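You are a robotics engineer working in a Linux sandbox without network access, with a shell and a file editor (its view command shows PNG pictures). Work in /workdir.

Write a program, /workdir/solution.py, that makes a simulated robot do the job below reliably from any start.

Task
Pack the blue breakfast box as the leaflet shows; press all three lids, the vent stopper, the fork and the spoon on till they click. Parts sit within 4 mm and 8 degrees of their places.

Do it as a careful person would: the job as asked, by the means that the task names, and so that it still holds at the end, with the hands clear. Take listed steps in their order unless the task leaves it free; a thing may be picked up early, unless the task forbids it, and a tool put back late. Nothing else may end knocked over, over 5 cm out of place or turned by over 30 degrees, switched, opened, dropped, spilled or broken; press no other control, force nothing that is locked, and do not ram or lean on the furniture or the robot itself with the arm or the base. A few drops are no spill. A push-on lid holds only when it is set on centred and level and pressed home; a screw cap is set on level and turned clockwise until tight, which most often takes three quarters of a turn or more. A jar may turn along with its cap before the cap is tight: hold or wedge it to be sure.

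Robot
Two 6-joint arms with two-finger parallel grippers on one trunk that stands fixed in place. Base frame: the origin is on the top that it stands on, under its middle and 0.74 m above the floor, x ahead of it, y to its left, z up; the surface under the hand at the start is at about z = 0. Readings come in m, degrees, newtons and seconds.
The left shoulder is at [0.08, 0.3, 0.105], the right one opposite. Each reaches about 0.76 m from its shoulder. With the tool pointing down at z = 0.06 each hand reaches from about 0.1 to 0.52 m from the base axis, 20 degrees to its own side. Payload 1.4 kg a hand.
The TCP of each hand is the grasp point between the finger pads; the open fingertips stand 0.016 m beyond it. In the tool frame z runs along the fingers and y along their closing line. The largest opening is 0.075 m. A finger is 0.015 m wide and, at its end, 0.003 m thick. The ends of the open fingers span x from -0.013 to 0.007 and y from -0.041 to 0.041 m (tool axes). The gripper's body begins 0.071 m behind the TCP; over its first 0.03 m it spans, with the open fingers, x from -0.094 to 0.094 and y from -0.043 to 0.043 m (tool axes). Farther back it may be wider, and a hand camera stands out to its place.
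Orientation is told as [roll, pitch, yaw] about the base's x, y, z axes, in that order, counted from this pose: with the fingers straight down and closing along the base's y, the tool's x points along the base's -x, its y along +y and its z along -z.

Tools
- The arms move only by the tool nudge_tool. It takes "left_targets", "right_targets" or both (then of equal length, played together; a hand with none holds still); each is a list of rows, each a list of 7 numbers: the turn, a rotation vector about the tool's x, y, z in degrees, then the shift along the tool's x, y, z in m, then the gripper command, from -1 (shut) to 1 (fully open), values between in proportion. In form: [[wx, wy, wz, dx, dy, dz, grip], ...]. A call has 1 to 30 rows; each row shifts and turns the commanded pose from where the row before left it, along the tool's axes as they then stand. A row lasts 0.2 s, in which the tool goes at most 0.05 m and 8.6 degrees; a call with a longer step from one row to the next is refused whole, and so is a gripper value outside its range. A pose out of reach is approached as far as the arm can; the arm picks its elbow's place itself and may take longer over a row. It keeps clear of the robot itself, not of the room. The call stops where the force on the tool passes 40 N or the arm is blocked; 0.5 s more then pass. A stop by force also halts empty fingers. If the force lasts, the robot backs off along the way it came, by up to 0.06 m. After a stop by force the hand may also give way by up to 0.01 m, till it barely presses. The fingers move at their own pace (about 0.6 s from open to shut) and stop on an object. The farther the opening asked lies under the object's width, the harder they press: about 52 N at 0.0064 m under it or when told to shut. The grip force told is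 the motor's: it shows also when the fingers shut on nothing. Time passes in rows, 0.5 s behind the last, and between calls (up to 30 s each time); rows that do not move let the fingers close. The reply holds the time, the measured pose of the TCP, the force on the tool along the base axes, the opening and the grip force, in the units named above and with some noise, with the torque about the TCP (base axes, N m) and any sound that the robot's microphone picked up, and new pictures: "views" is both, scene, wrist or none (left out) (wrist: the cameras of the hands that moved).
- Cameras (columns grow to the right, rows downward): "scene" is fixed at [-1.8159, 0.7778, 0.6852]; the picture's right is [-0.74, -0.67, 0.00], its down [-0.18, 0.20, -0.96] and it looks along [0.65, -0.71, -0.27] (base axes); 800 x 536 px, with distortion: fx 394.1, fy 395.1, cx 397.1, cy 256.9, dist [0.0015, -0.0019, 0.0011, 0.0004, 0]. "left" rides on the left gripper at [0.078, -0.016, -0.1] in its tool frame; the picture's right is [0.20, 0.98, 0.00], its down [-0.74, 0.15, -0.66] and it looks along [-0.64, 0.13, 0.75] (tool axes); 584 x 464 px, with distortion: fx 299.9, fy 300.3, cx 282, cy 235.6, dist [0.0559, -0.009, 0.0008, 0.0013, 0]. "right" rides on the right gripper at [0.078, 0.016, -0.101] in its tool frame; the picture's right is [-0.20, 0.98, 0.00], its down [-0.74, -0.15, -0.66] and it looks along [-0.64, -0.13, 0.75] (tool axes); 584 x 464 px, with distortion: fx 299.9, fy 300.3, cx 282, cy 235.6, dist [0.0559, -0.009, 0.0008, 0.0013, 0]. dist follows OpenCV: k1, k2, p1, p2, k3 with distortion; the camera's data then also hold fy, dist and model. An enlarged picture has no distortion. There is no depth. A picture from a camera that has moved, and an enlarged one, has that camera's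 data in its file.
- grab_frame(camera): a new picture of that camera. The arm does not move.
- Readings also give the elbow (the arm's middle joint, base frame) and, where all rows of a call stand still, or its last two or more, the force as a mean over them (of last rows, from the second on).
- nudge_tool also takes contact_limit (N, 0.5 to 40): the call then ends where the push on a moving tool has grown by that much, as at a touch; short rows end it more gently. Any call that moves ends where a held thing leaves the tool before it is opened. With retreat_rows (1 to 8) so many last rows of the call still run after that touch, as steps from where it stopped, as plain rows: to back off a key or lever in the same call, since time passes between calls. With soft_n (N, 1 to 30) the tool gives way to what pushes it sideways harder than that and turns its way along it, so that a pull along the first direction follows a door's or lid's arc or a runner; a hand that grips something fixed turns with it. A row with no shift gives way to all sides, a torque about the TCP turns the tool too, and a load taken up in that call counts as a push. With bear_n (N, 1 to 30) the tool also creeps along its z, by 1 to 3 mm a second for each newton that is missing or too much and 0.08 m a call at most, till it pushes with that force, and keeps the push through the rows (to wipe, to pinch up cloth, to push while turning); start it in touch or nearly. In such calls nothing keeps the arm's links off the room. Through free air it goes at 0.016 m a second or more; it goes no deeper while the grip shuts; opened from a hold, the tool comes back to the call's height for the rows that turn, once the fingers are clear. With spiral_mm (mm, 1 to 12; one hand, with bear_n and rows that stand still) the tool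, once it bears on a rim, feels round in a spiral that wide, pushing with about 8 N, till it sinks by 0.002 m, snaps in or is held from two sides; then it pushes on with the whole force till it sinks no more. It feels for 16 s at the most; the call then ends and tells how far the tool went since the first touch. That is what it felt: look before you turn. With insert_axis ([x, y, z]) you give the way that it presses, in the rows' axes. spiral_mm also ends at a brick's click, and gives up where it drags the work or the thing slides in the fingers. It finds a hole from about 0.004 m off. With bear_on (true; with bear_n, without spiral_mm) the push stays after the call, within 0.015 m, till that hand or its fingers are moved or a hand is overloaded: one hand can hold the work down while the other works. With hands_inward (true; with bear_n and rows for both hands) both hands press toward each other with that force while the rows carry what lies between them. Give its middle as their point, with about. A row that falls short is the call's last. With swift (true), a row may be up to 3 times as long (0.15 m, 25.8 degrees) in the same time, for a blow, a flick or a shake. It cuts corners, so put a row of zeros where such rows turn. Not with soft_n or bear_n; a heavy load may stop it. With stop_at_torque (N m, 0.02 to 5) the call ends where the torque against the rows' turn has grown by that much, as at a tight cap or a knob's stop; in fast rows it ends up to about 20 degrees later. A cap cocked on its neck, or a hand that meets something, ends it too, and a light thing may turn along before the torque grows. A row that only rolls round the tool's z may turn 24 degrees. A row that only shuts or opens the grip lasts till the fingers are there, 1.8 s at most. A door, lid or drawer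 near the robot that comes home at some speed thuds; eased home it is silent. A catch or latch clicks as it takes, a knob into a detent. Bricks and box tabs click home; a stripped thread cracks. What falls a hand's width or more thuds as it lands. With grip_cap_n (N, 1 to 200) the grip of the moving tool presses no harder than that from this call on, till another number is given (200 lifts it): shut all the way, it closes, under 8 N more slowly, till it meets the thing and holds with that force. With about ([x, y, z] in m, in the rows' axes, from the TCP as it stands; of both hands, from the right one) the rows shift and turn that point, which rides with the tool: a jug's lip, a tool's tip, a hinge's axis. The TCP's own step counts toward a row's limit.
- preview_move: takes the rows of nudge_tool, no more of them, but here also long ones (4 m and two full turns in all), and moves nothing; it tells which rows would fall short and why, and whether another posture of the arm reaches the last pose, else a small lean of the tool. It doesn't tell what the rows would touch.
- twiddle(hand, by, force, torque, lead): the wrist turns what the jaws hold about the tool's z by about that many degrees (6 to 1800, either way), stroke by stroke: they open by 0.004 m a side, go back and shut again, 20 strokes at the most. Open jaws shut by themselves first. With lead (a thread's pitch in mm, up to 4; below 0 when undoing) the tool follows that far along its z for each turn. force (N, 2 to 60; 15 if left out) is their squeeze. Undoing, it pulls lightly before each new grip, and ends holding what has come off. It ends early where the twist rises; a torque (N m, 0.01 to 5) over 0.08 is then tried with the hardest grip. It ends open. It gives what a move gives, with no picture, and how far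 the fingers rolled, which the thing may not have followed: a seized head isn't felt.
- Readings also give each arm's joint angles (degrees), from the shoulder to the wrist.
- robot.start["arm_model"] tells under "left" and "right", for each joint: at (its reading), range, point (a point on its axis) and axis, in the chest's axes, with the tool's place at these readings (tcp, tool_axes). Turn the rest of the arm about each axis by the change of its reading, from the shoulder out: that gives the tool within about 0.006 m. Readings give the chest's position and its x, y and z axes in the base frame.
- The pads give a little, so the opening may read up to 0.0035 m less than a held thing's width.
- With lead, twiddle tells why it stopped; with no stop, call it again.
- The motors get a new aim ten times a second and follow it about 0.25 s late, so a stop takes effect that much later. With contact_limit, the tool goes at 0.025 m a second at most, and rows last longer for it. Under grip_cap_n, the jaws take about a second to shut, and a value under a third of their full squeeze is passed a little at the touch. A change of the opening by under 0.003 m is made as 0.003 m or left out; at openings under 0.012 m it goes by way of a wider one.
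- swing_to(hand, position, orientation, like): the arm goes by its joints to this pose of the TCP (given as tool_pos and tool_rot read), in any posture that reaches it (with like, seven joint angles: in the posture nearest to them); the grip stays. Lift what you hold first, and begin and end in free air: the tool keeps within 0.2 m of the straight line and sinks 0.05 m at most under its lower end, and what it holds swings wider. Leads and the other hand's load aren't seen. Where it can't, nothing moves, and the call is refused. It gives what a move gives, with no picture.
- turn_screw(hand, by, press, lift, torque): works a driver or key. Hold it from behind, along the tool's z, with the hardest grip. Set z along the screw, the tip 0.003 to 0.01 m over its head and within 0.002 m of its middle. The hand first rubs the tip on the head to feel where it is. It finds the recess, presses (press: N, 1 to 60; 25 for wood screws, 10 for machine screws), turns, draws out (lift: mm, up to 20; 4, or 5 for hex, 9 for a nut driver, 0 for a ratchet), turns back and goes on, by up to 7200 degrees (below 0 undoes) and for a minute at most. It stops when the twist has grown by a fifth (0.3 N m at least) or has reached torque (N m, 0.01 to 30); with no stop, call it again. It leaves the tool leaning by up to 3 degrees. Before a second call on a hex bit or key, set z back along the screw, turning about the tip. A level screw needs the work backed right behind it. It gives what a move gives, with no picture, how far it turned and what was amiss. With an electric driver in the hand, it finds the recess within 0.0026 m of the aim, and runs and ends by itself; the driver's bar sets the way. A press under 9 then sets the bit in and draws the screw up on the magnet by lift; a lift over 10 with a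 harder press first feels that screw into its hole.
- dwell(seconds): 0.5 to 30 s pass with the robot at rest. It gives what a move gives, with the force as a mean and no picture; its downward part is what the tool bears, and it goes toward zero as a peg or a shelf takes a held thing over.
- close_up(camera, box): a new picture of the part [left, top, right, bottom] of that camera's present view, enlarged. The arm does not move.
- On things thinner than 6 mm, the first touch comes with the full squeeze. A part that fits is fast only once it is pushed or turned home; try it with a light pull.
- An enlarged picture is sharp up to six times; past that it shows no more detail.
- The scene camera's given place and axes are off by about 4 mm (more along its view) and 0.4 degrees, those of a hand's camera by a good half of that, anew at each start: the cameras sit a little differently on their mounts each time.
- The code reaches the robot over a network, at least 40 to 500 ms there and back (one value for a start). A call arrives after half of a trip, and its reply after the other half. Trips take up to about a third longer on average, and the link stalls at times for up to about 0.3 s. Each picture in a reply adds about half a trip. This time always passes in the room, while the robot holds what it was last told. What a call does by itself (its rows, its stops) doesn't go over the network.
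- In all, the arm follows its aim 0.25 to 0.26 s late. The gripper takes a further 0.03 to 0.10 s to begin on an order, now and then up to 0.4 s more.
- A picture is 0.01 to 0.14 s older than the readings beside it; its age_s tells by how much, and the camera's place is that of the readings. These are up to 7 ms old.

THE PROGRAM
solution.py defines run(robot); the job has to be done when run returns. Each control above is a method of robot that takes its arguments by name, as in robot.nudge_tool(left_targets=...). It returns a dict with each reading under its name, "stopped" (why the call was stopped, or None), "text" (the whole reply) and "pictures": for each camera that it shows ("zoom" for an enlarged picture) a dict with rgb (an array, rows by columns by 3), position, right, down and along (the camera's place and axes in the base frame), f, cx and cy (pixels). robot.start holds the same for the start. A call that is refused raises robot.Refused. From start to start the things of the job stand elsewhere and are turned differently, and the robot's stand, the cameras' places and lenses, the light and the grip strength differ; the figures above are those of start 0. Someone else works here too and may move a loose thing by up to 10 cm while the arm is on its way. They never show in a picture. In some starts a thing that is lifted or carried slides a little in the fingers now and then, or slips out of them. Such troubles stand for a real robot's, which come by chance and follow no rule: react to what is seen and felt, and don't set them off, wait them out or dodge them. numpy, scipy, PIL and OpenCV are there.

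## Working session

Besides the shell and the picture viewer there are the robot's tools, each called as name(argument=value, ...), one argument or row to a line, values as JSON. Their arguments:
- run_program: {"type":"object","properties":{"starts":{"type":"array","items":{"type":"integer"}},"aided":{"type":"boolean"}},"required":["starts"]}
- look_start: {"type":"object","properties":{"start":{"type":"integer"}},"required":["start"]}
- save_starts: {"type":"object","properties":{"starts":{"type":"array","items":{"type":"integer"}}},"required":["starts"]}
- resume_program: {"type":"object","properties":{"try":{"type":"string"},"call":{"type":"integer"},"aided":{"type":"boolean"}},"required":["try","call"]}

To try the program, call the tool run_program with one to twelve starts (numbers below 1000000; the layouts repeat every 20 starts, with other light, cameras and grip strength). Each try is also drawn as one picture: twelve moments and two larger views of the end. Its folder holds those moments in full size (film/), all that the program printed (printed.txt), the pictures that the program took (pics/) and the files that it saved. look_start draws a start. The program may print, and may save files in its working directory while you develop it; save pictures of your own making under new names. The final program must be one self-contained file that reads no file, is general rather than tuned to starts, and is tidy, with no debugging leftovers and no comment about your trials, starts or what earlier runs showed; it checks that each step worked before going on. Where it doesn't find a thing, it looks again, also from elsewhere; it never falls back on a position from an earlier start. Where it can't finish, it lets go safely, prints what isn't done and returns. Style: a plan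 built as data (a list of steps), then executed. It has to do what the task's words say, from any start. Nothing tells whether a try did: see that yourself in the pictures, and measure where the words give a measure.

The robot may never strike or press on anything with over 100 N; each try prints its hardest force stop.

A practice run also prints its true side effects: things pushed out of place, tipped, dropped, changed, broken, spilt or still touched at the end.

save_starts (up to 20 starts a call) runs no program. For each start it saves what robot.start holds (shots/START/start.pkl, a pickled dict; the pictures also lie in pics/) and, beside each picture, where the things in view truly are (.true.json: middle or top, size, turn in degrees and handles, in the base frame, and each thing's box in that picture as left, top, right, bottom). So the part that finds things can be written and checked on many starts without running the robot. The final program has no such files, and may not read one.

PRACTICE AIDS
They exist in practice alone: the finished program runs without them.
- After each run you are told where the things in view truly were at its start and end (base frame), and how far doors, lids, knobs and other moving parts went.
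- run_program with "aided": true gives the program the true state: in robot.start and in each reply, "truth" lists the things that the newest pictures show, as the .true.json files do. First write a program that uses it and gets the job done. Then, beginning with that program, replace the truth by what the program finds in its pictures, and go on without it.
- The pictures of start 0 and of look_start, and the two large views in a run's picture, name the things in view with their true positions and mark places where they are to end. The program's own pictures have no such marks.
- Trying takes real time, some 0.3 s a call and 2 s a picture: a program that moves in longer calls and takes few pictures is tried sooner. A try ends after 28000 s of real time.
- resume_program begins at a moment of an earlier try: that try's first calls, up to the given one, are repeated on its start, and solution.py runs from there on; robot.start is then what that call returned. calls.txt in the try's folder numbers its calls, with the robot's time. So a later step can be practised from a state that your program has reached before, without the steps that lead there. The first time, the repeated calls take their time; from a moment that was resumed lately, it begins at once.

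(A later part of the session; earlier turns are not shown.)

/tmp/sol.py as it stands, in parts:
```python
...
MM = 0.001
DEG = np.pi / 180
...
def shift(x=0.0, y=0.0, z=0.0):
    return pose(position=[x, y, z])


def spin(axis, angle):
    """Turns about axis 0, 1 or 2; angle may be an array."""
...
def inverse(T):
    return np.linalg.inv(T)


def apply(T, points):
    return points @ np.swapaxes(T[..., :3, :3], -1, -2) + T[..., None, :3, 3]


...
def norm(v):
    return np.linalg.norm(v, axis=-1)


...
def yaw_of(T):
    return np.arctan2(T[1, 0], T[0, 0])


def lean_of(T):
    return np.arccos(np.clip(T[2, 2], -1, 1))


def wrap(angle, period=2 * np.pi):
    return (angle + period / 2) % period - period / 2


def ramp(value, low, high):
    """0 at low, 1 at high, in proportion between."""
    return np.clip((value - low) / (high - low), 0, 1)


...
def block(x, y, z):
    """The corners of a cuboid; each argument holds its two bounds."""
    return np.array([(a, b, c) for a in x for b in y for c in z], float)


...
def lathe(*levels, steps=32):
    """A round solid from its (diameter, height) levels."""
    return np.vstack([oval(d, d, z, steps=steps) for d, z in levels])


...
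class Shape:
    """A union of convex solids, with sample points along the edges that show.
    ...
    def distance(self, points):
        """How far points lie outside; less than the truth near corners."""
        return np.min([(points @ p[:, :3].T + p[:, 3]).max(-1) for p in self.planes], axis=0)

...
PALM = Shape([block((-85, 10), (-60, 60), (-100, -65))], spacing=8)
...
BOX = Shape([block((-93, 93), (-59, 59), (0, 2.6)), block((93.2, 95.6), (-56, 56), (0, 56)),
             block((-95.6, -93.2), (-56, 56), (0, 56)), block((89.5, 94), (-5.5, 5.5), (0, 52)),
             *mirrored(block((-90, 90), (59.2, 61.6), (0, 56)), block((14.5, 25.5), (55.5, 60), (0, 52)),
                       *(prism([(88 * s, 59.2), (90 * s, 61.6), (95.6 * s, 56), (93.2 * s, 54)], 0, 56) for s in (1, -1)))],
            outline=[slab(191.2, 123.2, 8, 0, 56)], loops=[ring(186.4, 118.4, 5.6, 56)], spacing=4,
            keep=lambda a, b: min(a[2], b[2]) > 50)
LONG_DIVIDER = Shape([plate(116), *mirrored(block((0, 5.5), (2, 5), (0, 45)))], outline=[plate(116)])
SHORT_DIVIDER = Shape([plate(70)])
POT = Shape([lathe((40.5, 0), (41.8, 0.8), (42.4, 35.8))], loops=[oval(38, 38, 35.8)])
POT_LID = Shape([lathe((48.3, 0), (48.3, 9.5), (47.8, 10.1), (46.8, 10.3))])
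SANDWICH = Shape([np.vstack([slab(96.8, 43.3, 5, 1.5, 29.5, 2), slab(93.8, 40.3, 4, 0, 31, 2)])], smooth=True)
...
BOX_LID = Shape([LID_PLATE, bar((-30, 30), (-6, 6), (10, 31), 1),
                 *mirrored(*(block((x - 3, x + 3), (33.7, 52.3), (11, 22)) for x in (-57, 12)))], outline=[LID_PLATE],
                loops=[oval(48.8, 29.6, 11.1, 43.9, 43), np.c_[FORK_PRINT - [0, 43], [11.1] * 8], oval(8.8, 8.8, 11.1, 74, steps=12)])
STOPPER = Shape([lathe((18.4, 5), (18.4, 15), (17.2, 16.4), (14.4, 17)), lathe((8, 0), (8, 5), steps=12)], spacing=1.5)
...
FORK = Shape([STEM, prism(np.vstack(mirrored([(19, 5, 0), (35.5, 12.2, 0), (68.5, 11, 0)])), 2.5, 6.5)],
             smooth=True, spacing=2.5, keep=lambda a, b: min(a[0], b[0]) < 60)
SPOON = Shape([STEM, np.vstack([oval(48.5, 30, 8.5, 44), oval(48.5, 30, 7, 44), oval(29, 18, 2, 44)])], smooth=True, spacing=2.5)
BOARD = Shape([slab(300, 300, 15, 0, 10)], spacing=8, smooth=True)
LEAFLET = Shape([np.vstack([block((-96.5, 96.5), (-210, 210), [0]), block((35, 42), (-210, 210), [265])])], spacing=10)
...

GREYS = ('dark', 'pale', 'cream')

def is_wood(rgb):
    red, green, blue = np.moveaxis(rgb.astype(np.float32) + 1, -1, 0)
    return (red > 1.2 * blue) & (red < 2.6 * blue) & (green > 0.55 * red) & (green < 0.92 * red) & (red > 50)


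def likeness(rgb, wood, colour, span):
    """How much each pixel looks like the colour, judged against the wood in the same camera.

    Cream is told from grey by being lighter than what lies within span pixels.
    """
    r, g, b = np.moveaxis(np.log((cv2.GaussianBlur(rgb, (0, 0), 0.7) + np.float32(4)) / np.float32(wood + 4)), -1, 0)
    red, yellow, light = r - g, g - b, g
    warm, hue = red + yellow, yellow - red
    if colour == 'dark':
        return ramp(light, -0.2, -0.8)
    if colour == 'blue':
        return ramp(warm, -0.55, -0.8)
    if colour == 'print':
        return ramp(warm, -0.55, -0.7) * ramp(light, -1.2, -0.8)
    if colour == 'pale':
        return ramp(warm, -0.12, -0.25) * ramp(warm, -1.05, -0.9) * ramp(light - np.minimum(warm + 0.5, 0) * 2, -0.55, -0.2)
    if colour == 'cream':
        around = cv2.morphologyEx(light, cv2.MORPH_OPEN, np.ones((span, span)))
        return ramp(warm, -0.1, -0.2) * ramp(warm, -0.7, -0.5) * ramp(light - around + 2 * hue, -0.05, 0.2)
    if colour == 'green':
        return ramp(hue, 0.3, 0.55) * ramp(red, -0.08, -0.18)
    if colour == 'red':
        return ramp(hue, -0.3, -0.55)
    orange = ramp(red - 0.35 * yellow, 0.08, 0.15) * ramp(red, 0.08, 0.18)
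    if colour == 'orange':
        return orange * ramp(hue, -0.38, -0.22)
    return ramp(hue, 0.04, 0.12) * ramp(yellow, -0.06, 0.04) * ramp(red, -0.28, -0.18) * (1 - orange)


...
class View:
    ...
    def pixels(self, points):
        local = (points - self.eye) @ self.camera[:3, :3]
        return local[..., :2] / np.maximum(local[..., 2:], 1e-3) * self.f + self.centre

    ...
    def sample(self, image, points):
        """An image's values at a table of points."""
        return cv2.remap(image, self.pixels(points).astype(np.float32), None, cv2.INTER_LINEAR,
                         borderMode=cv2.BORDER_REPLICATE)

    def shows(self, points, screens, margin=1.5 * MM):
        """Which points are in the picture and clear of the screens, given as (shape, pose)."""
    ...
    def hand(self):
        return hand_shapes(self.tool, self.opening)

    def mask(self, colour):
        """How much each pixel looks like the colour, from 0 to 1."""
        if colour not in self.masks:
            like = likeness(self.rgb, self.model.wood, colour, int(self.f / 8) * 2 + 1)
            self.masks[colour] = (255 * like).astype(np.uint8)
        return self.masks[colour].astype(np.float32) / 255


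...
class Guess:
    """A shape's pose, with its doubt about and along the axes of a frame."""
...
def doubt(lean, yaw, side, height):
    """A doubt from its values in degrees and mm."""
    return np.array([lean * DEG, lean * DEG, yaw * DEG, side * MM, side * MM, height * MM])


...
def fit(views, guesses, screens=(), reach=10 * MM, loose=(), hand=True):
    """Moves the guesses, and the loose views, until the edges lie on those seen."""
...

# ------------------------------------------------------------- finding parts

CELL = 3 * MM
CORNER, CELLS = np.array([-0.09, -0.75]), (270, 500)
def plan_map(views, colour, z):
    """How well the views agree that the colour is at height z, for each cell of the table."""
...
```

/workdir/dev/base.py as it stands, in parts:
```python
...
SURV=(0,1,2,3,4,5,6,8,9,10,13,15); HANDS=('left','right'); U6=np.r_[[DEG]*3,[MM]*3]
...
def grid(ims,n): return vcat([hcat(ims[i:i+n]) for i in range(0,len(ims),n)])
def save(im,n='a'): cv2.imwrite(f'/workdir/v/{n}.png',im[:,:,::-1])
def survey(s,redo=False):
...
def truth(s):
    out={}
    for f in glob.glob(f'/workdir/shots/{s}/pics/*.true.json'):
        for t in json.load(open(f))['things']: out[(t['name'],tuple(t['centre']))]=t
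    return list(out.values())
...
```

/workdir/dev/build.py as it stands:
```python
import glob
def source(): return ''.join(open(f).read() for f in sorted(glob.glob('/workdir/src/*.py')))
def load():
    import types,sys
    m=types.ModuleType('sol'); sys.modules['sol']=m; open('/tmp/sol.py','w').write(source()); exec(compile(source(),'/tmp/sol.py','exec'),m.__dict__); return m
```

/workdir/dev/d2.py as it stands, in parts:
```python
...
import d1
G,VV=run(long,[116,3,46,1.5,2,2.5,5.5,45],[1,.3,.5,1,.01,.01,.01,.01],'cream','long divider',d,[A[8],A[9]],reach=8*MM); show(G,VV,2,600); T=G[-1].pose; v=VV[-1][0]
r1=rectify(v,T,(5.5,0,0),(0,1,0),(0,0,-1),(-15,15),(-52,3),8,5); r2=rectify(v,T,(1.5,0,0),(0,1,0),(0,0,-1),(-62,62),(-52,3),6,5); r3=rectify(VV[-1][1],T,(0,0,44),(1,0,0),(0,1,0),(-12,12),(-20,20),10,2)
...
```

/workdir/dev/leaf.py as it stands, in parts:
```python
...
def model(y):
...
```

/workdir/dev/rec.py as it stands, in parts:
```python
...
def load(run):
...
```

View /workdir/v/a.png

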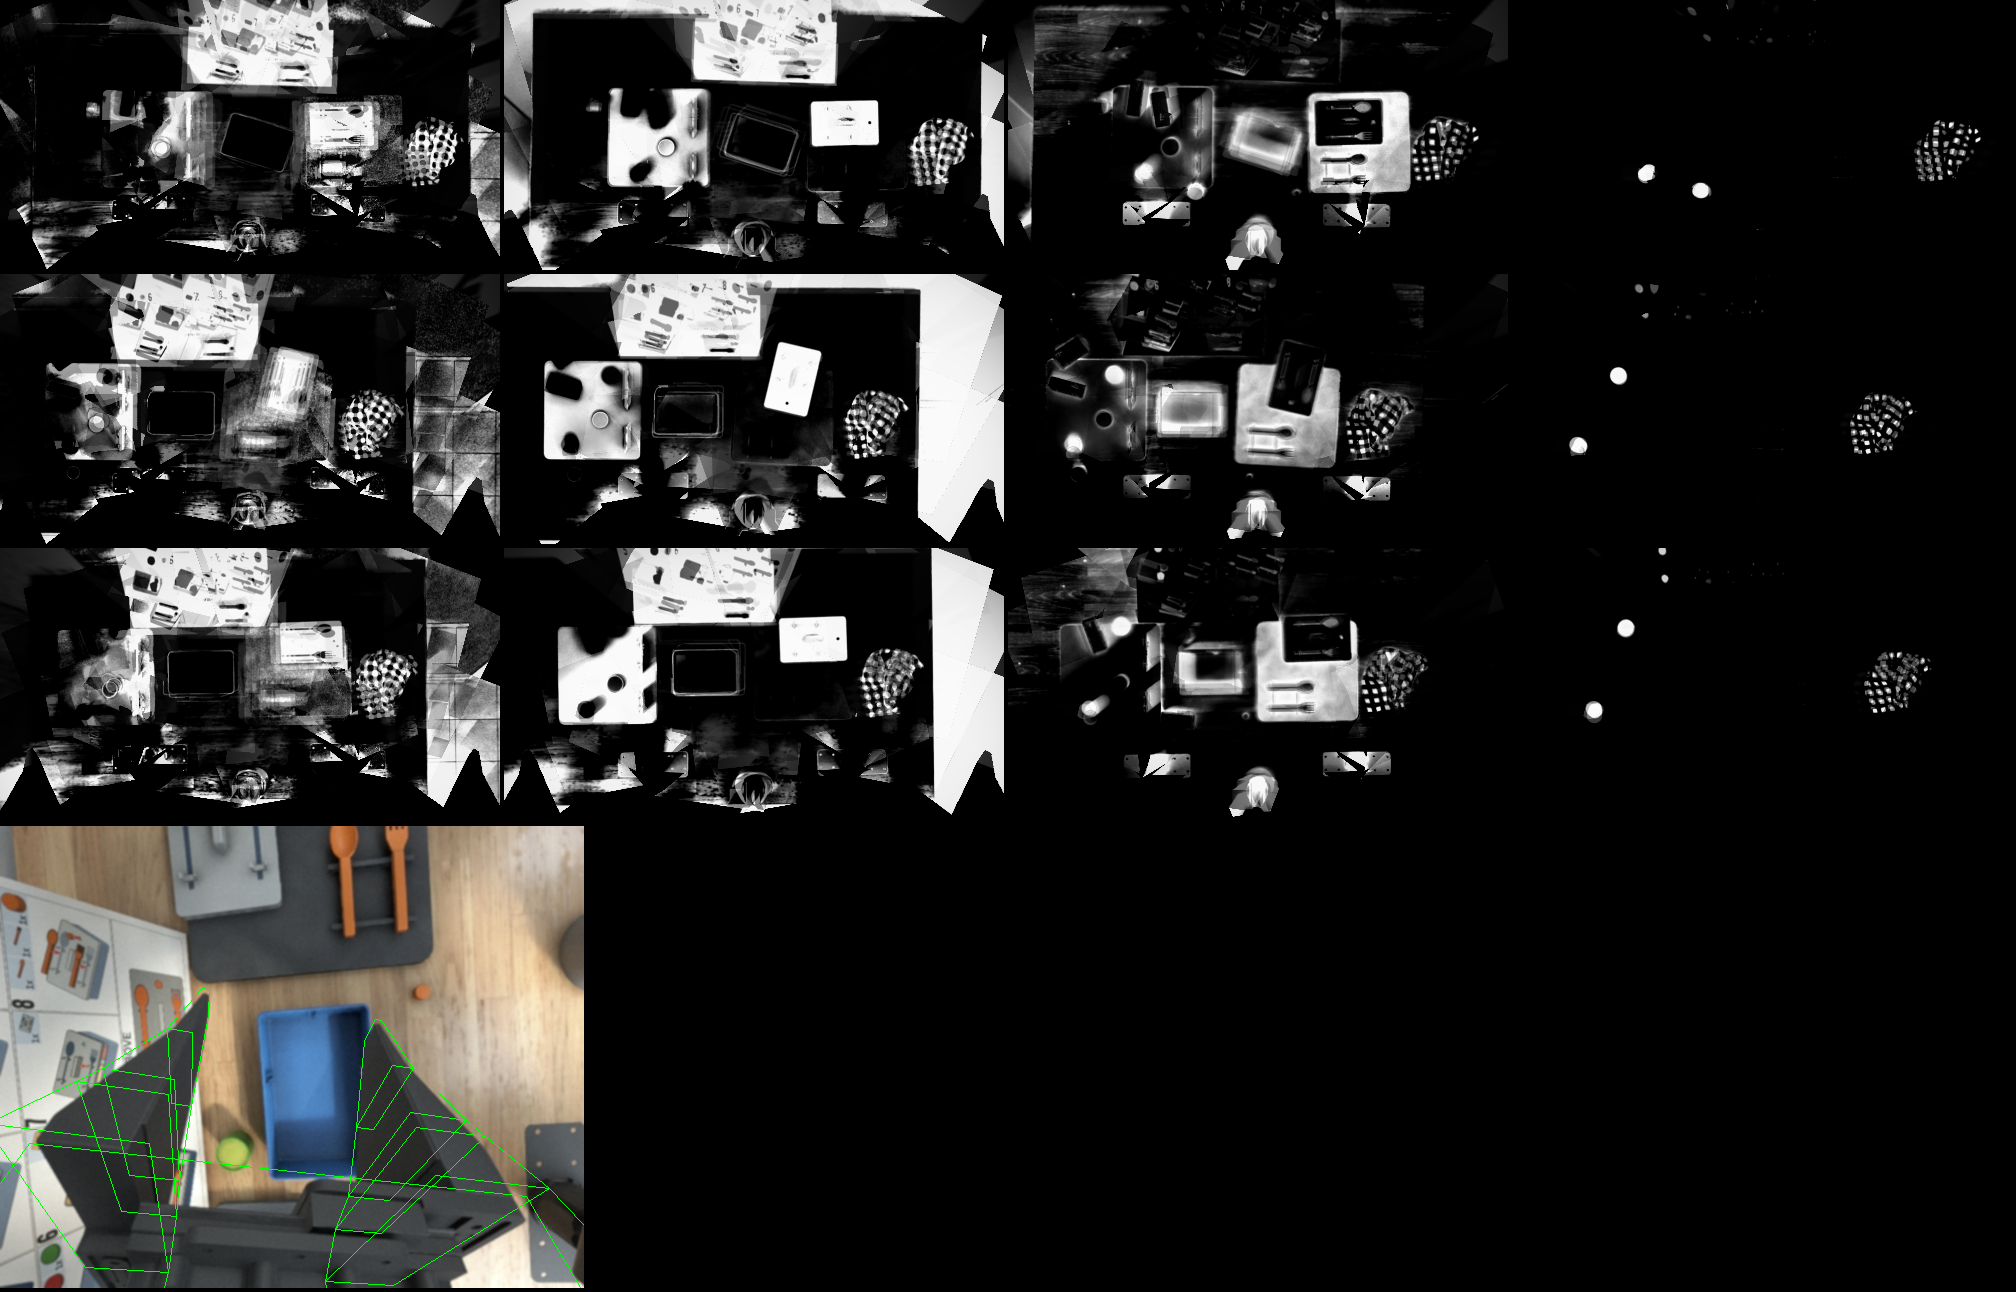

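```bash
cd /workdir; cat > /tmp/a.py <<'E'
from base import *
import sol
sol.CELL=1.5*MM; sol.CELLS=(240,150)
ims=[]
for s in SURV:
    M,V=survey(s); t=[t for t in truth(s) if t['name']=='long divider'][0]
    sol.CORNER=np.array([0.17,t['centre'][1]-0.11])
    for v in V:
        r,g,b=np.moveaxis(np.log((v.rgb+np.float32(4))/np.float32(v.model.wood+4)),-1,0)
        warm=r-b
        neutral=ramp(warm,-0.1,-0.2)*ramp(warm,-0.9,-0.7)
        v.masks['x']=(255*ramp(g,-1,1)*neutral).astype(np.uint8)
        th=g-cv2.morphologyEx(g,cv2.MORPH_OPEN,np.ones((11,11)))
        v.masks['y']=(255*ramp(th,0.05,0.3)*neutral).astype(np.uint8)
    for c in 'xy':
        m=plan_map(V,c,0.055); ims.append(np.repeat((m*255).astype(np.uint8)[...,None],3,2))
save(grid(ims,6))
E
./py /tmp/a.py
```

```text
(no output)
```

View /workdir/v/a.png

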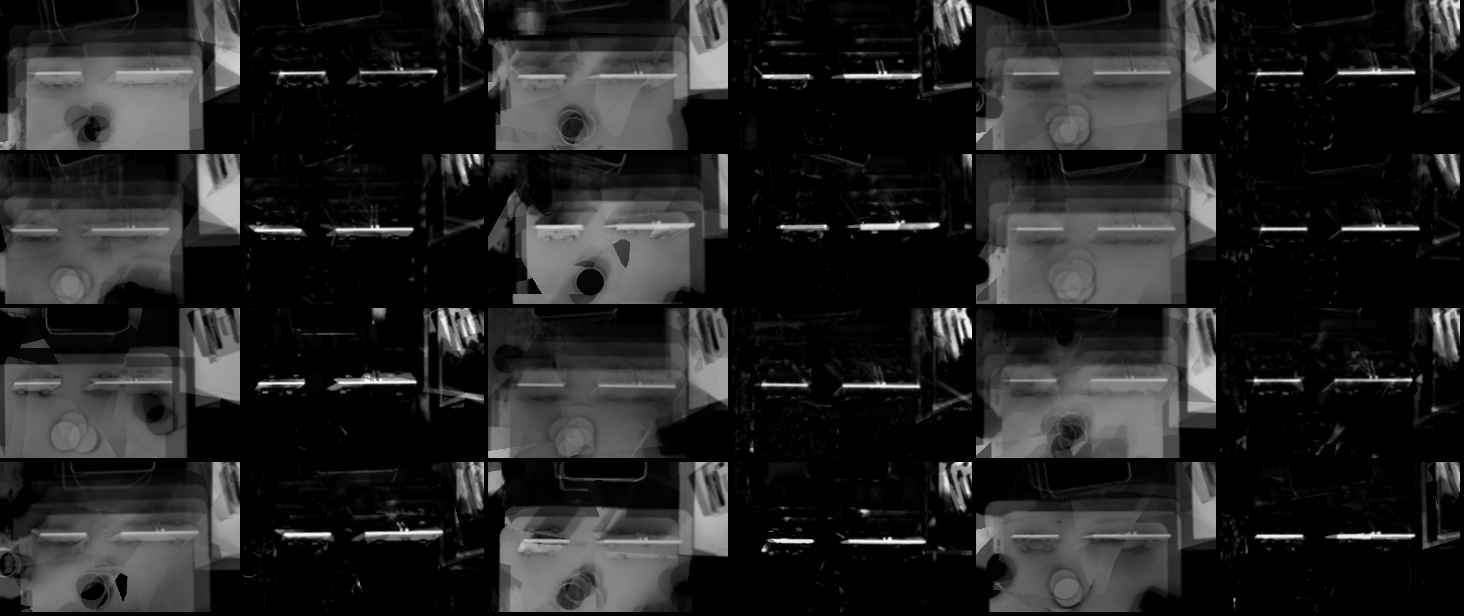

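```bash
cd /workdir; python - <<'E'
import re
p='src/d_tint.py'; s=open(p).read()
s=s.replace("GREYS = ('dark', 'pale', 'cream')","GREYS = ('dark', 'grey', 'pale', 'white')")
a=s.index("def likeness"); 
s=s[:a]+'''def likeness(rgb, wood, colour):
    """How much each pixel looks like the colour, judged against the wood in the same camera."""
    r, g, b = np.moveaxis(np.log((cv2.GaussianBlur(rgb, (0, 0), 0.7) + np.float32(4)) / np.float32(wood + 4)), -1, 0)
    red, yellow, light = r - g, g - b, g
    warm, hue = red + yellow, yellow - red
    grey = ramp(warm, -0.12, -0.25) * ramp(warm, -1.05, -0.9)
    orange = ramp(red - 0.35 * yellow, 0.08, 0.15) * ramp(red, 0.08, 0.18)
    return {
        'wood': lambda: is_wood(rgb),
        'dark': lambda: ramp(light, -0.2, -0.8),
        'grey': lambda: grey * ramp(hue, 0.45, 0.3),
        'pale': lambda: grey * ramp(light - np.minimum(warm + 0.5, 0) * 2, -0.55, -0.2),
        'white': lambda: grey * ramp(light, -0.1, 0.2),
        'ridge': lambda: grey * ramp(light - cv2.morphologyEx(light, cv2.MORPH_OPEN, np.ones((11, 11))), 0.05, 0.3),
        'blue': lambda: ramp(warm, -0.55, -0.8),
        'green': lambda: ramp(hue, 0.3, 0.55) * ramp(red, -0.08, -0.18),
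        'red': lambda: ramp(hue, -0.3, -0.55),
        'orange': lambda: orange * ramp(hue, -0.38, -0.22),
        'toast': lambda: ramp(hue, 0.04, 0.12) * ramp(yellow, -0.06, 0.04) * ramp(red, -0.28, -0.18) * (1 - orange),
    }[colour]()
'''
open(p,'w').write(s)
p='src/e_view.py'; s=open(p).read()
s=s.replace('''            like = likeness(self.rgb, self.model.wood, colour, int(self.f / 8) * 2 + 1)
            self.masks[colour] = (255 * like).astype(np.uint8)''','''            self.masks[colour] = (255 * likeness(self.rgb, self.model.wood, colour)).astype(np.uint8)''')
s=s[:s.index("\n\n# ------------------------------------------------------------- finding parts")]
open(p,'w').write(s)
E
cat >> src/d_parts.py <<'E'
HOLDER = Shape([block((-9, 9), (-5, 5), (0, 16))])
RAIL = Shape([block((-3, 3), (-45, 45), (-8, 0))])
POLE = Shape([lathe((120, 0), (120, 90), steps=12), lathe((90, 0), (90, 600), steps=12)], spacing=20)
FOOT = Shape([block((-45, 45), (-105, 105), (0, 22)), block((-45, 45), (-45, 45), (0, 120))], spacing=10)


@dataclass
class Kind:
    """What parts of one kind have in common.

    period: the turn after which it is the same (0 if round).
    level: the height, in mm, at which it is looked for.
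    marks: pairs of points that differ in lightness only when it is not half a turn off.
    lies: other poses in which it may rest.
    """
    shape: Shape
    period: float
    level: float
    marks: tuple = ()
    lies: tuple = ()


def streak(start, end, aside):
    """Points along a line, each paired with one beside it."""
    line = np.linspace(start, end, 8)
    return np.stack([line, line + aside], axis=1) * MM


HALF, WHOLE = np.pi, 2 * np.pi
KINDS = {
    'leaflet': Kind(LEAFLET, WHOLE, 0),
    'board': Kind(BOARD, HALF / 2, 10),
    'box': Kind(BOX, WHOLE, 40, marks=[streak((91, 0, 25), (91, 0, 50), (0, side * 14, 0)) for side in (1, -1)] + [
        streak((20, y, 25), (20, y, 50), (side * 14, 0, 0)) for y in (-57, 57) for side in (1, -1)]),
    'long divider': Kind(LONG_DIVIDER, WHOLE, 55, marks=[streak((3.5, y, 45), (5, y, 45), (0, 4 * y, 0)) for y in (-3.5, 3.5)]),
    'short divider': Kind(SHORT_DIVIDER, HALF, 55),
    'pot': Kind(POT, 0, 25, lies=[shift(-18 * MM, 0, 21 * MM) @ spin(1, HALF / 2)]),
    'pot lid': Kind(POT_LID, 0, 12),
    'sandwich': Kind(SANDWICH, HALF, 30),
    'box lid': Kind(BOX_LID, WHOLE, 18, marks=[streak((30, 43, 11), (58, 43, 11), (0, -21, 0)),
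                                                streak((72, 0, 11), (76, 0, 11), (0, 12, 0))]),
    'stopper': Kind(STOPPER, 0, 14),
    'fork': Kind(FORK, WHOLE, 23),
    'spoon': Kind(SPOON, WHOLE, 23),
}
E
cat > src/g_world.py <<'E'


# ------------------------------------------------------------- finding things

CELL = 3 * MM
CORNER, CELLS = np.array([-0.09, -0.75]), (270, 500)
FLOORS = np.array([0, 10, 18]) * MM


@dataclass(eq=False)
class Thing:
    name: str
    kind: Kind
    colour: str
    pose: np.ndarray = None
    parent: 'Thing' = None

    @property
    def middle(self):
        return apply(self.pose, self.kind.shape.middle)[0]


def plan_map(views, colour, z):
    """How well the views agree that the colour is at height z, for each cell of the table."""
    total, weights = np.zeros((2, *CELLS[::-1]), np.float32)
    rows, columns = np.ogrid[:CELLS[1], :CELLS[0]]
    for view in views:
        to_rays = inverse(view.camera)[:3] @ [[CELL, 0, CORNER[0]], [0, CELL, CORNER[1]], [0, 0, z], [0, 0, 1]]
        to_pixels = np.array([[view.f, 0, view.centre[0]], [0, view.f, view.centre[1]], [0, 0, 1]]) @ to_rays
        free = np.ones(view.size[::-1], np.float32)
        for shape, T in view.hand():
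            for solid in shape.solids:
                cv2.fillConvexPoly(free, cv2.convexHull(view.pixels(apply(T, solid)).astype(np.int32)), 0)
        like, free = (cv2.warpPerspective(image, to_pixels, CELLS, flags=cv2.INTER_LINEAR | cv2.WARP_INVERSE_MAP)
                      for image in (cv2.blur(view.mask(colour), (3, 3)), cv2.erode(free, np.ones((7, 7)))))
        depth = to_rays[2, 0] * columns + to_rays[2, 1] * rows + to_rays[2, 2]
        away = np.hypot(columns * CELL + CORNER[0] - view.eye[0], rows * CELL + CORNER[1] - view.eye[1])
        weight = free * (depth > 0.02) / (1 + (away / 0.3) ** 4)
        total += like * weight
        weights += weight
    return total / (weights + 0.05)


def footprint(shape, T, corner=CORNER, cells=CELLS):
    """The cells that a shape covers."""
    image = np.zeros(cells[::-1], np.float32)
    for solid in [shape.corners] if shape is BOX else shape.solids:
        outline = np.round((apply(T, solid)[:, :2] - corner) / CELL * 16).astype(np.int32)
        cv2.fillConvexPoly(image, cv2.convexHull(outline), 1, shift=4)
    return image


def seeds(votes, shape, rest, period, count):
    """The poses at which the shape's footprint fits the votes best."""
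    size = int(shape.radius / CELL) + 7
    yaws = np.linspace(0, period, int(period * shape.radius / (8 * MM)) + 1, endpoint=False)
    best, best_yaw = np.zeros((2, *votes.shape), np.float32)
    for yaw in yaws:
        inside = footprint(shape, spin(2, yaw) @ rest, -size * CELL, (2 * size + 1,) * 2)
        around = cv2.dilate(inside, np.ones((9, 9))) - cv2.dilate(inside, np.ones((3, 3)))
        score = cv2.filter2D(votes, -1, inside / inside.sum() - 0.7 * around / around.sum(), borderType=cv2.BORDER_CONSTANT)
        best_yaw[score > best] = yaw
        best = np.maximum(best, score)
    found, top = [], best.max()
    while len(found) < count and best.max() > max(0.15, top / 2):
        row, column = np.unravel_index(best.argmax(), best.shape)
        found.append(shift(*CORNER + CELL * np.array([column, row])) @ spin(2, best_yaw[row, column]) @ rest)
        cv2.circle(best, (int(column), int(row)), max(size // 2, 8), 0, -1)
    return found


def nearest(views, point, count=5):
    """The views that show the point from closest by."""
    shown = [v for v in views if v.shows(point[None], [PALM and v.hand()[2]])[0] and norm(v.eye - point) < 0.55]
    return sorted(shown, key=lambda v: norm(v.eye - point) / v.f)[:count]


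def contrast(views, marks, T, screens):
    """How much the pairs of marks differ in lightness."""
    total = 0
    for view, pairs in product(views, marks):
        points = apply(T, pairs)
        shown = view.shows(points.reshape(-1, 3), view.hand() + screens, -0.5 * MM).reshape(-1, 2).all(1)
        light = np.log(view.sample(view.rgb, points).sum(2, dtype=float) + 30)
        total += abs(shown @ (light[:, 0] - light[:, 1])) * view.f / norm(view.eye - points[0, 0])
    return total


def merit(guess):
    """A match counts for less where little of the shape was seen."""
    return guess.match * guess.seen / (guess.seen + 0.7 * guess.shape.radius)


class World:
    """The things on the table and where they are thought to be."""

    def __init__(self, things):
        self.things = {name: Thing(name, KINDS[kind], colour) for name, kind, colour in things}
        self.fixtures = []
        self.table = np.ones(CELLS[::-1], np.float32)

    def __getitem__(self, name):
        return self.things[name]

    def shapes(self, *without):
        return self.fixtures + [(t.kind.shape, t.pose) for t in self.things.values() if t.pose is not None and t not in without]

    def move(self, thing, T):
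        """Gives a thing a new pose and carries along what is packed into it."""
        for other in self.things.values():
            if other.parent is thing:
                self.move(other, T @ inverse(thing.pose) @ other.pose)
        thing.pose = T

    def survey(self, views):
        wood = cv2.morphologyEx((plan_map(views, 'wood', 0) > 0.7).astype(np.uint8), cv2.MORPH_OPEN, np.ones((9, 9)))
        self.table = cv2.fillConvexPoly(np.zeros_like(self.table), cv2.convexHull(cv2.findNonZero(wood)), 1)
        for thing in self.things.values():
            if thing.pose is None:
                self.search(thing, views)

    def search(self, thing, views):
        """Looks for a thing all over the views; tells whether it was found."""
        kind, shape = thing.kind, thing.kind.shape
        thin = shape in (LONG_DIVIDER, SHORT_DIVIDER)
        votes = plan_map(views, 'ridge' if thin else thing.colour, kind.level * MM) * self.table
        for other in self.things.values():
            if other is not thing and other.pose is not None and (other.kind.shape is not BOARD or shape is BOARD):
                if other.colour == thing.colour or other.kind.shape is LEAFLET or thing.colour in GREYS:
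                    votes *= 1 - footprint(other.kind.shape, other.pose)
        guesses = []
        for rest, period in [(np.eye(4), min(kind.period, HALF) if kind.marks else kind.period)] + [(T, HALF) for T in kind.lies]:
            for T in seeds(votes, shape, rest, period, 3):
                guesses.append(self.measure(thing, views, T))
        best = max(guesses, key=merit, default=None)
        self.last = guesses
        if best is None or merit(best) < 0.25:
            return False
        T = best.pose
        if kind.marks:
            near = nearest(views, apply(T, shape.middle)[0], 8)
            self.marks = [contrast(near, kind.marks, T, []) for T in (T, T @ spin(2, HALF))]
            T = max(T, T @ spin(2, HALF), key=lambda T: contrast(near, kind.marks, T, []))
        best = self.measure(thing, views, T, True)
        self.best = best
        self.move(thing, best.pose)
        return True

    def measure(self, thing, views, T, known=False):
        shape = thing.kind.shape
        screens = [s for s in self.shapes(thing) if s[0] is not BOARD]
        big, thin = shape.radius > 0.2, shape in (LONG_DIVIDER, SHORT_DIVIDER)
        if not known:
            T = shift(z=0 if big or shape is BOX else 10 * MM if thin else 18 * MM if shape in (FORK, SPOON) else 5 * MM) @ T
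        near = nearest(views, apply(T, shape.middle)[0]) if not big else views
        flat = big or thin or shape is BOX
        guess = Guess(shape, thing.colour, T, doubt(0.3 if flat else 8, 10, 20, 1 if flat else 6))
        fit(near, [guess], screens, 3 * MM if thin else 25 * MM if big else 12 * MM)
        return guess


THINGS = [('leaflet', 'leaflet', 'white'), ('grey board', 'board', 'grey'), ('black board', 'board', 'grey'),
          ('box', 'box', 'blue'), ('box lid', 'box lid', 'pale'),
          ('long divider', 'long divider', 'pale'), ('short divider', 'short divider', 'pale'),
          ('first sandwich', 'sandwich', 'toast'), ('second sandwich', 'sandwich', 'toast'),
          ('red pot', 'pot', 'red'), ('red pot lid', 'pot lid', 'red'),
          ('green pot', 'pot', 'green'), ('green pot lid', 'pot lid', 'green'),
          ('spoon', 'spoon', 'orange'), ('fork', 'fork', 'orange'), ('stopper', 'stopper', 'orange')]
E
cat > dev/t3.py <<'E'
from base import *
import sol
NAMES={'grey board':'packing board','black board':'packing board','box':'breakfast box','first sandwich':'sandwich','second sandwich':'sandwich','red pot':'red dip pot','green pot':'green dip pot','stopper':'vent stopper'}
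def err(s,th):
    c=[t for t in truth(s) if t['name'].endswith(NAMES.get(th.name,th.name))]
    if not c: return None
    t=min(c,key=lambda t:norm(np.array(t['centre'])-th.middle)); d=(th.middle-t['centre'])/MM
    off={'short divider':90,'leaflet':-90}.get(th.name,0)
    dy=wrap(yaw_of(th.pose)-(t['yaw']-off)*DEG,th.kind.period)/DEG if th.kind.period else 0
    return np.r_[d,dy,lean_of(th.pose)/DEG,t['tilt']]
if __name__=='__main__':
  for s in [int(a) for a in sys.argv[1:]] or SURV:
    M,V=survey(s); W=World(THINGS); os_=W.search; print('start',s); t0=time.time()
    def search(th,views):
        t=time.time(); W.marks=None; ok=os_(th,views)
        print('  %-16s'%th.name,np.round(err(s,th),1) if ok and err(s,th) is not None else ok,'m %.2f'%merit(W.best) if ok else '',np.array([merit(g) for g in W.last]),'' if W.marks is None else np.round(np.array(W.marks)/1000),'%.1fs'%(time.time()-t)); return ok
    W.search=search; W.survey(V); print('  total %.1f'%(time.time()-t0))
E
./py t3.py 3 6
```

```text
start 3
  leaflet          [16.5 -2.5 -1.7 -0.8  3.   0. ] m 0.78 [0.78 0.26 0.17]  1.7s
  grey board       [ 7.3  0.8 -4.9 -0.7  0.4  0. ] m 0.87 [0.87 0.76 0.36]  0.9s
  black board      [13.1  0.7 -8.5 -0.6  0.4  0. ] m 0.76 [0.76 0.36]  0.7s
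  box              [ 9.5  1.4 -0.3 -0.4  0.1  0. ] m 0.95 [0.95 0.29 0.39] [ 7. 53.] 0.7s
  box lid          [ 7.2  0.   0.  -0.7  0.9  0. ] m 0.93 [0.73 0.26 0.22] [11. 40.] 0.8s
  long divider     [11.6  0.2  0.5 -0.6  0.2  0. ] m 0.77 [0.12 0.75 0.35] [ 3. 26.] 0.4s
  short divider    [11.6  1.7  0.9 -0.5  0.   0. ] m 0.68 [0.15 0.67 0.27]  0.3s
  first sandwich   [13.2 -0.4  0.  -0.8  0.2  0. ] m 0.71 [0.71 0.6  0.23]  0.5s
  second sandwich  [12.8 -0.   0.7 -0.4  0.7  0. ] m 0.59 [0.6  0.19 0.13]  0.4s
  red pot          [13.8  1.6 -0.1  0.   0.9  0. ] m 0.85 [0.86 0.67 0.35 0.34]  0.5s
  red pot lid      [11.4  2.4 -0.   0.  15.8 16. ] m 0.90 [0.9]  0.2s
  green pot        [-105.4 -211.7   -8.8    0.     3.8   90. ] m 0.60 [0.63 0.47 0.33 0.42]  0.5s
  green pot lid    [134.5 212.6   4.7   0.   23.5   0. ] m 0.37 [0.37]  0.2s
  spoon            [ 6.7  1.5  0.8 -0.5  1.   0. ] m 0.86 [0.85 0.61 0.14]  0.6s
  fork             [ 6.4  1.8  0.8 -0.2  9.4  0. ] m 0.72 [0.75 0.17 0.16]  0.5s
  stopper          True m 0.94 [0.94]  0.2s
  total 9.2
start 6
  leaflet          True m 0.45 [0.44 0.07 0.32]  1.8s
  grey board       [12.8  0.7 -5.1 -0.3  0.1  0. ] m 0.80 [0.73 0.8  0.28]  0.9s
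  black board      [ 17.6  -0.1 -10.3  -0.6   0.2   0. ] m 0.73 [0.73 0.29 0.21]  0.8s
  box              [14.6  0.6 -0.3 -0.2  0.2  0. ] m 0.93 [0.93 0.43 0.21] [ 3. 40.] 0.7s
  box lid          [11.8 -0.5 -0.5 -0.2  0.   0. ] m 0.85 [0.85 0.19 0.25] [105.  18.] 0.9s
  long divider     [16.3 -1.   0.1 -0.5  0.   0. ] m 0.71 [0.7  0.11 0.08] [1. 9.] 0.4s
  short divider    [16.7  0.2  0.1 -0.6  0.1  0. ] m 0.77 [0.27 0.77 0.14]  0.3s
  first sandwich   [17.4 -2.1 -0.5 -0.4 11.  10. ] m 0.73 [0.74 0.63 0.2 ]  0.4s
  second sandwich  [17.6 -1.8  0.1 -0.4  1.7  0. ] m 0.63 [0.63 0.2  0.18]  0.4s
  red pot          [18.2 -0.2  0.9  0.   1.   0. ] m 0.94 [0.52 0.94 0.36 0.4 ]  0.4s
  red pot lid      [16.7 -1.5  0.4  0.   1.4  0. ] m 0.91 [0.91]  0.2s
  green pot        [18.3  1.1 -0.9  0.   0.5  0. ] m 0.83 [0.83 0.57 0.37 0.36]  0.4s
  green pot lid    [17.2 -0.5  0.2  0.   0.8  0. ] m 0.86 [0.87]  0.2s
  spoon            [13.1  1.4 -0.1 -0.3  0.2  0. ] m 0.95 [0.95 0.71 0.19]  0.8s
  fork             [12.3  0.9  0.3 -0.3  2.5  0. ] m 0.90 [0.9  0.21 0.23]  0.7s
  stopper          True m 0.88 [0.88 0.  ]  0.3s
  total 9.9
```

```bash
cd /workdir; python - <<'E'
p='src/d_parts.py'; s=open(p).read()
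s=s[:s.index("@dataclass")]+'''@dataclass(eq=False)
class Kind:
    """What things of one kind have in common; lengths in mm.

    period: the turn after which it is the same (0 if round).
    floor, level: the usual height of its underside, and the height at which it is looked for.
    lean: how far it may lean, in degrees.
    reach: how far from a first guess its edges are looked for.
    marks: pairs of points that differ in lightness unless it is half a turn off.
    lies: how it rests when tipped over.
    """
    shape: Shape
    period: float
    floor: float
    level: float
    lean: float = 0.3
    reach: float = 12
    marks: tuple = ()
    lies: tuple = ()


def streak(start, end, aside):
    """Points along a line, each paired with one beside it."""
    line = np.linspace(start, end, 8)
    return np.stack([line, line + aside], axis=1) * MM


HALF, WHOLE = np.pi, 2 * np.pi
SLOTS = [streak((91, 0, 25), (91, 0, 50), (0, aside, 0)) for aside in (14, -14)] + [
    streak((20, y, 25), (20, y, 50), (aside, 0, 0)) for y in (-57, 57) for aside in (14, -14)]
RIBS = [streak((3.5, y, 45), (5, y, 45), (0, 4 * y, 0)) for y in (-3.5, 3.5)]
PRINTS = [streak((30, 43, 11), (58, 43, 11), (0, -21, 0)), streak((72, 0, 11), (76, 0, 11), (0, 12, 0))]
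KINDS = {
    'leaflet': Kind(LEAFLET, WHOLE, 0, 0, reach=25),
    'board': Kind(BOARD, HALF / 2, 0, 10),
    'box': Kind(BOX, WHOLE, 0, 40, marks=SLOTS),
    'long divider': Kind(LONG_DIVIDER, WHOLE, 10, 55, reach=3, marks=RIBS),
    'short divider': Kind(SHORT_DIVIDER, HALF, 10, 55, reach=3),
    'pot': Kind(POT, 0, 5, 25, lean=8, lies=[shift(-18 * MM, 0, 21 * MM) @ spin(1, HALF / 2)]),
    'pot lid': Kind(POT_LID, 0, 5, 12, lean=8),
    'sandwich': Kind(SANDWICH, HALF, 5, 30, lean=8),
    'box lid': Kind(BOX_LID, WHOLE, 8, 18, lean=4, marks=PRINTS),
    'stopper': Kind(STOPPER, 0, 2, 14, lean=8, reach=8),
    'fork': Kind(FORK, WHOLE, 18, 23, lean=1),
    'spoon': Kind(SPOON, WHOLE, 18, 23, lean=1),
}
'''
open(p,'w').write(s)
p='src/g_world.py'; s=open(p).read()
s=s.replace("v.shows(point[None], [PALM and v.hand()[2]])[0]","v.shows(point[None], [(PALM, v.tool)])[0]")
a=s.index("    def survey(self"); b=s.index("THINGS = ")
s=s[:a]+'''    def screens(self, *without):
        return [(shape, T) for shape, T in self.shapes(*without) if shape not in (BOARD, FOOT, HOLDER, RAIL)]

    def survey(self, views):
        """Maps the table and looks for all things that have not been found."""
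        self.bare = cv2.morphologyEx((plan_map(views, 'wood', 0) > 0.7).astype(np.uint8), cv2.MORPH_OPEN, np.ones((9, 9)))
        self.table = cv2.fillConvexPoly(np.zeros_like(self.table), cv2.convexHull(cv2.findNonZero(self.bare)), 1)
        for large in (True, False):
            self.search([t for t in self.things.values() if t.pose is None and (t.kind.shape.radius > 0.1) == large], views)

    def search(self, things, views):
        """Looks all over the views for the things; gives those that were found."""
        tried = {(t.kind, t.colour): t for t in things}
        tried = {key: self.candidates(thing, views, things) for key, thing in tried.items()}
        self.tried, self.merits = tried, {}
        found = {}
        for guess, thing in sorted(((g, t) for t in things for g in tried[t.kind, t.colour]), key=lambda c: -merit(c[0])):
            middle = apply(guess.pose, guess.shape.middle)
            taken = any(t.colour == thing.colour and g.shape.distance(apply(inverse(g.pose), middle))[0] < 10 * MM
                        for t, g in found.items())
            if thing not in found and not taken and merit(guess) > 0.25:
                found[thing] = guess
                self.move(thing, guess.pose)
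        for thing in found:
            near = nearest(views, thing.middle, 8)
            ways = [thing.pose, thing.pose @ spin(2, HALF)]
            T = max(ways, key=lambda T: contrast(near, thing.kind.marks, T, []))
            self.merits[thing] = merit(found[thing]), [contrast(near, thing.kind.marks, T, []) for T in ways]
            self.move(thing, self.measure(thing, views, T, 3 * MM, [thing]).pose)
            self.settle(thing, views)
        return list(found)

    def candidates(self, thing, views, lost):
        kind = thing.kind
        votes = plan_map(views, 'ridge' if kind.reach < 5 else thing.colour, kind.level * MM) * self.table
        for other in self.things.values():
            if other not in lost and other.pose is not None and other.kind.shape is not BOARD:
                if other.colour == thing.colour or other.kind.shape is LEAFLET:
                    votes *= 1 - footprint(other.kind.shape, other.pose)
        rests = [(np.eye(4), HALF if kind.marks else kind.period)] + [(T, WHOLE) for T in kind.lies]
        return [self.measure(thing, views, shift(z=kind.floor * MM) @ T, kind.reach * MM, lost)
                for rest, period in rests for T in seeds(votes, kind.shape, rest, period, 3)]

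    def measure(self, thing, views, T, reach, without):
        """Fits a thing to the views, beginning at the pose T."""
        kind = thing.kind
        guess = Guess(kind.shape, thing.colour, T, doubt(kind.lean, 10, 20, 1 + min(kind.lean * 2, 5)))
        near = views if kind.shape.radius > 0.2 else nearest(views, apply(T, kind.shape.middle)[0])
        fit(near, [guess], self.screens(*without), reach)
        return guess

    def settle(self, thing, views):
        """Sets a thing that is nearly level and nearly on a known height exactly so."""
        for rest in (np.eye(4), *thing.kind.lies):
            T = thing.pose @ inverse(rest)
            floor = FLOORS[np.abs(FLOORS - T[2, 3]).argmin()]
            if lean_of(T) < 4 * DEG and abs(T[2, 3] - floor) < 3.5 * MM:
                guess = Guess(thing.kind.shape, thing.colour, shift(*T[:2, 3], floor) @ spin(2, yaw_of(T)) @ rest, doubt(0.05, 5, 5, 0.2))
                fit(nearest(views, thing.middle), [guess], self.screens(thing), 2 * MM)
                self.move(thing, guess.pose)


'''+s[b:]
open(p,'w').write(s)
p='dev/t3.py'; s=open(p).read()
s=s[:s.index("if __name__")]+'''def world(s,redo=False):
    f=f'/workdir/runs/008_start{s}/world.pkl'; M,V=survey(s); W=World(THINGS)
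    if redo or not os.path.exists(f):
        os_=W.search; info={}
        def search(things,views):
            r=os_(things,views); info.update({t.name:m for t,m in W.merits.items()}); return r
        W.search=search; W.survey(V)
        pickle.dump(({n:t.pose for n,t in W.things.items()},info,W.table,W.bare),open(f,'wb'))
    P,W.info,W.table,W.bare=pickle.load(open(f,'rb'))
    for n,T in P.items(): W[n].pose=T
    return M,V,W
if __name__=='__main__':
  for s in [int(a) for a in sys.argv[1:]] or SURV:
    t0=time.time(); M,V,W=world(s,True); E={n:err(s,t) for n,t in W.things.items() if t.pose is not None}; E={n:e for n,e in E.items() if e is not None}
    good=[n for n in E if 'board' not in n and n!='leaflet']; P=np.array([W[n].middle for n in good])/MM
    A=np.zeros((2*len(P),3)); A[0::2,0]=1; A[1::2,1]=1; A[0::2,2]=-P[:,1]; A[1::2,2]=P[:,0]; b=np.array([E[n][:2] for n in good]).ravel()
    x=least_squares(lambda x:A@x-b,np.zeros(3),loss='soft_l1').x
    print('start',s,'gauge',x[:2],'%.2f deg %.0fs'%(x[2]/DEG,time.time()-t0),'merits',' '.join('%.2f'%W.info[n][0] if n in W.info else '--' for n in W.things))
    for n,t in W.things.items():
        if t.pose is None: print('   MISSING',n); continue
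        if t.kind.marks and max(W.info[n][1])<3*min(W.info[n][1]): print('   marks',n,np.round(W.info[n][1]))
        if n in E:
            e=E[n].copy(); p=t.middle/MM; e[:2]-=[x[0]-x[2]*p[1],x[1]+x[2]*p[0]]; e[3]-=x[2]/DEG*(t.kind.period>0)
            if 'board' in n: e[2]=0
            if np.abs(e[:3]).max()>2.2 or abs(e[3])>1.5 or abs(e[4]-e[5])>3: print('   ',n,e.round(1))
'''
open(p,'w').write(s)
E
(./py t3.py 0 1 2 3 4 5 > /tmp/o1 2>&1 &  ./py t3.py 6 8 9 10 13 15 > /tmp/o2 2>&1; wait); cat /tmp/o1 /tmp/o2
```

```text
start 0 gauge [-3.52 -0.14] -0.64 deg 9s merits 0.59 0.82 0.58 0.95 0.73 0.71 0.70 0.91 0.80 0.89 0.95 0.93 0.92 0.86 0.74 --
    leaflet [  1.7  -2.4  -0.5 180.    0.    0. ]
   MISSING stopper
start 1 gauge [-9.25  2.24] -0.27 deg 9s merits 0.66 0.74 0.72 0.96 0.70 0.74 0.75 0.81 0.55 0.94 0.92 0.46 0.91 0.90 0.92 0.85
start 2 gauge [-0.23 -0.59] -0.36 deg 9s merits 0.74 0.85 0.71 0.95 0.67 0.60 -- 0.71 0.63 0.88 0.91 0.89 0.91 0.92 0.40 0.51
   MISSING short divider
start 3 gauge [9.74 4.12] -0.64 deg 9s merits 0.78 0.87 0.76 0.95 0.73 0.75 0.67 0.71 0.60 0.86 0.89 0.47 0.97 0.86 0.74 0.93
    green pot [ 0.6 -0.3  0.5  0.   8.1 90. ]
start 4 gauge [15.04 -0.4 ] -0.78 deg 9s merits 0.69 0.87 0.57 0.95 0.76 0.77 -- 0.72 0.69 0.92 0.90 0.94 0.92 0.95 0.93 0.89
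    leaflet [ 2.5 -1.2 -0.4 -0.1  0.   0. ]
   MISSING short divider
    green pot lid [-0.2 -0.   0.2  0.  10.   0. ]
start 5 gauge [ 6.66 -0.02] -0.11 deg 9s merits 0.77 0.82 0.71 0.95 0.68 -- 0.62 0.74 0.72 0.85 0.89 0.91 0.90 0.90 0.72 0.94
    leaflet [ 2.6  0.2 -0.5 -0.3  0.   0. ]
   MISSING long divider
    short divider [121.4   0.4  -0.   -0.1   0.    0. ]
start 6 gauge [13.09  2.29] -0.51 deg 9s merits 0.45 0.80 0.73 0.93 0.85 0.70 0.27 0.74 0.63 0.94 0.91 0.83 0.87 0.95 0.90 --
    short divider [ 242.4 -277.8   -0.2   90.2    0.     0. ]
   MISSING stopper
start 8 gauge [-8.27 -0.86] 0.79 deg 9s merits 0.63 0.80 0.63 0.95 0.64 0.63 -- 0.59 0.54 0.92 0.91 0.96 0.88 0.90 0.82 0.93
    grey board [-0.2  2.3  0.   0.5  0.   0. ]
    black board [324.8 231.4   0.    0.8   0.    0. ]
   MISSING short divider
start 9 gauge [-4.77 -2.37] -0.30 deg 8s merits 0.60 0.80 0.64 0.95 0.74 0.69 0.58 0.81 0.63 0.90 0.93 0.93 0.91 0.83 0.88 0.93
    leaflet [  2.2  -0.6  -0.5 179.8   0.    0. ]
    black board [324.1 256.4   0.    1.8   0.    0. ]
    fork [0.1 0.5 4.2 0.1 0.5 0. ]
start 10 gauge [2.97 0.18] -0.95 deg 9s merits 0.50 0.82 0.59 0.96 0.55 0.39 0.70 0.83 0.61 0.92 0.88 0.88 0.92 0.86 0.91 0.91
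    leaflet [  2.2   0.5  -0.5 180.6   0.    0. ]
    black board [327.3 227.    0.    5.3   0.    0. ]
    long divider [-168.5    3.7   -0.   180.2    0.     0. ]
    short divider [121.8  -0.1  -0.1   0.1   0.    0. ]
start 13 gauge [2.8  1.11] 0.77 deg 9s merits 0.71 0.82 0.65 0.94 0.66 0.88 0.83 0.63 0.55 0.92 0.84 0.95 0.81 0.94 0.95 0.87
    second sandwich [-0.4  0.1 -0.1 -0.1  4.9  0. ]
    green pot lid [ 0.4  0.3 -0.8  0.   4.5  0. ]
    stopper [ 0.4  0.1 -0.7  0.   4.2  0. ]
start 15 gauge [-0.92 -0.71] -0.23 deg 9s merits 0.55 0.94 0.63 0.95 0.69 -- 0.77 0.84 0.66 0.89 0.94 0.93 0.95 0.91 0.93 0.80
    leaflet [  1.7   0.1   3.3 179.9   0.4   0. ]
   MISSING long divider
```

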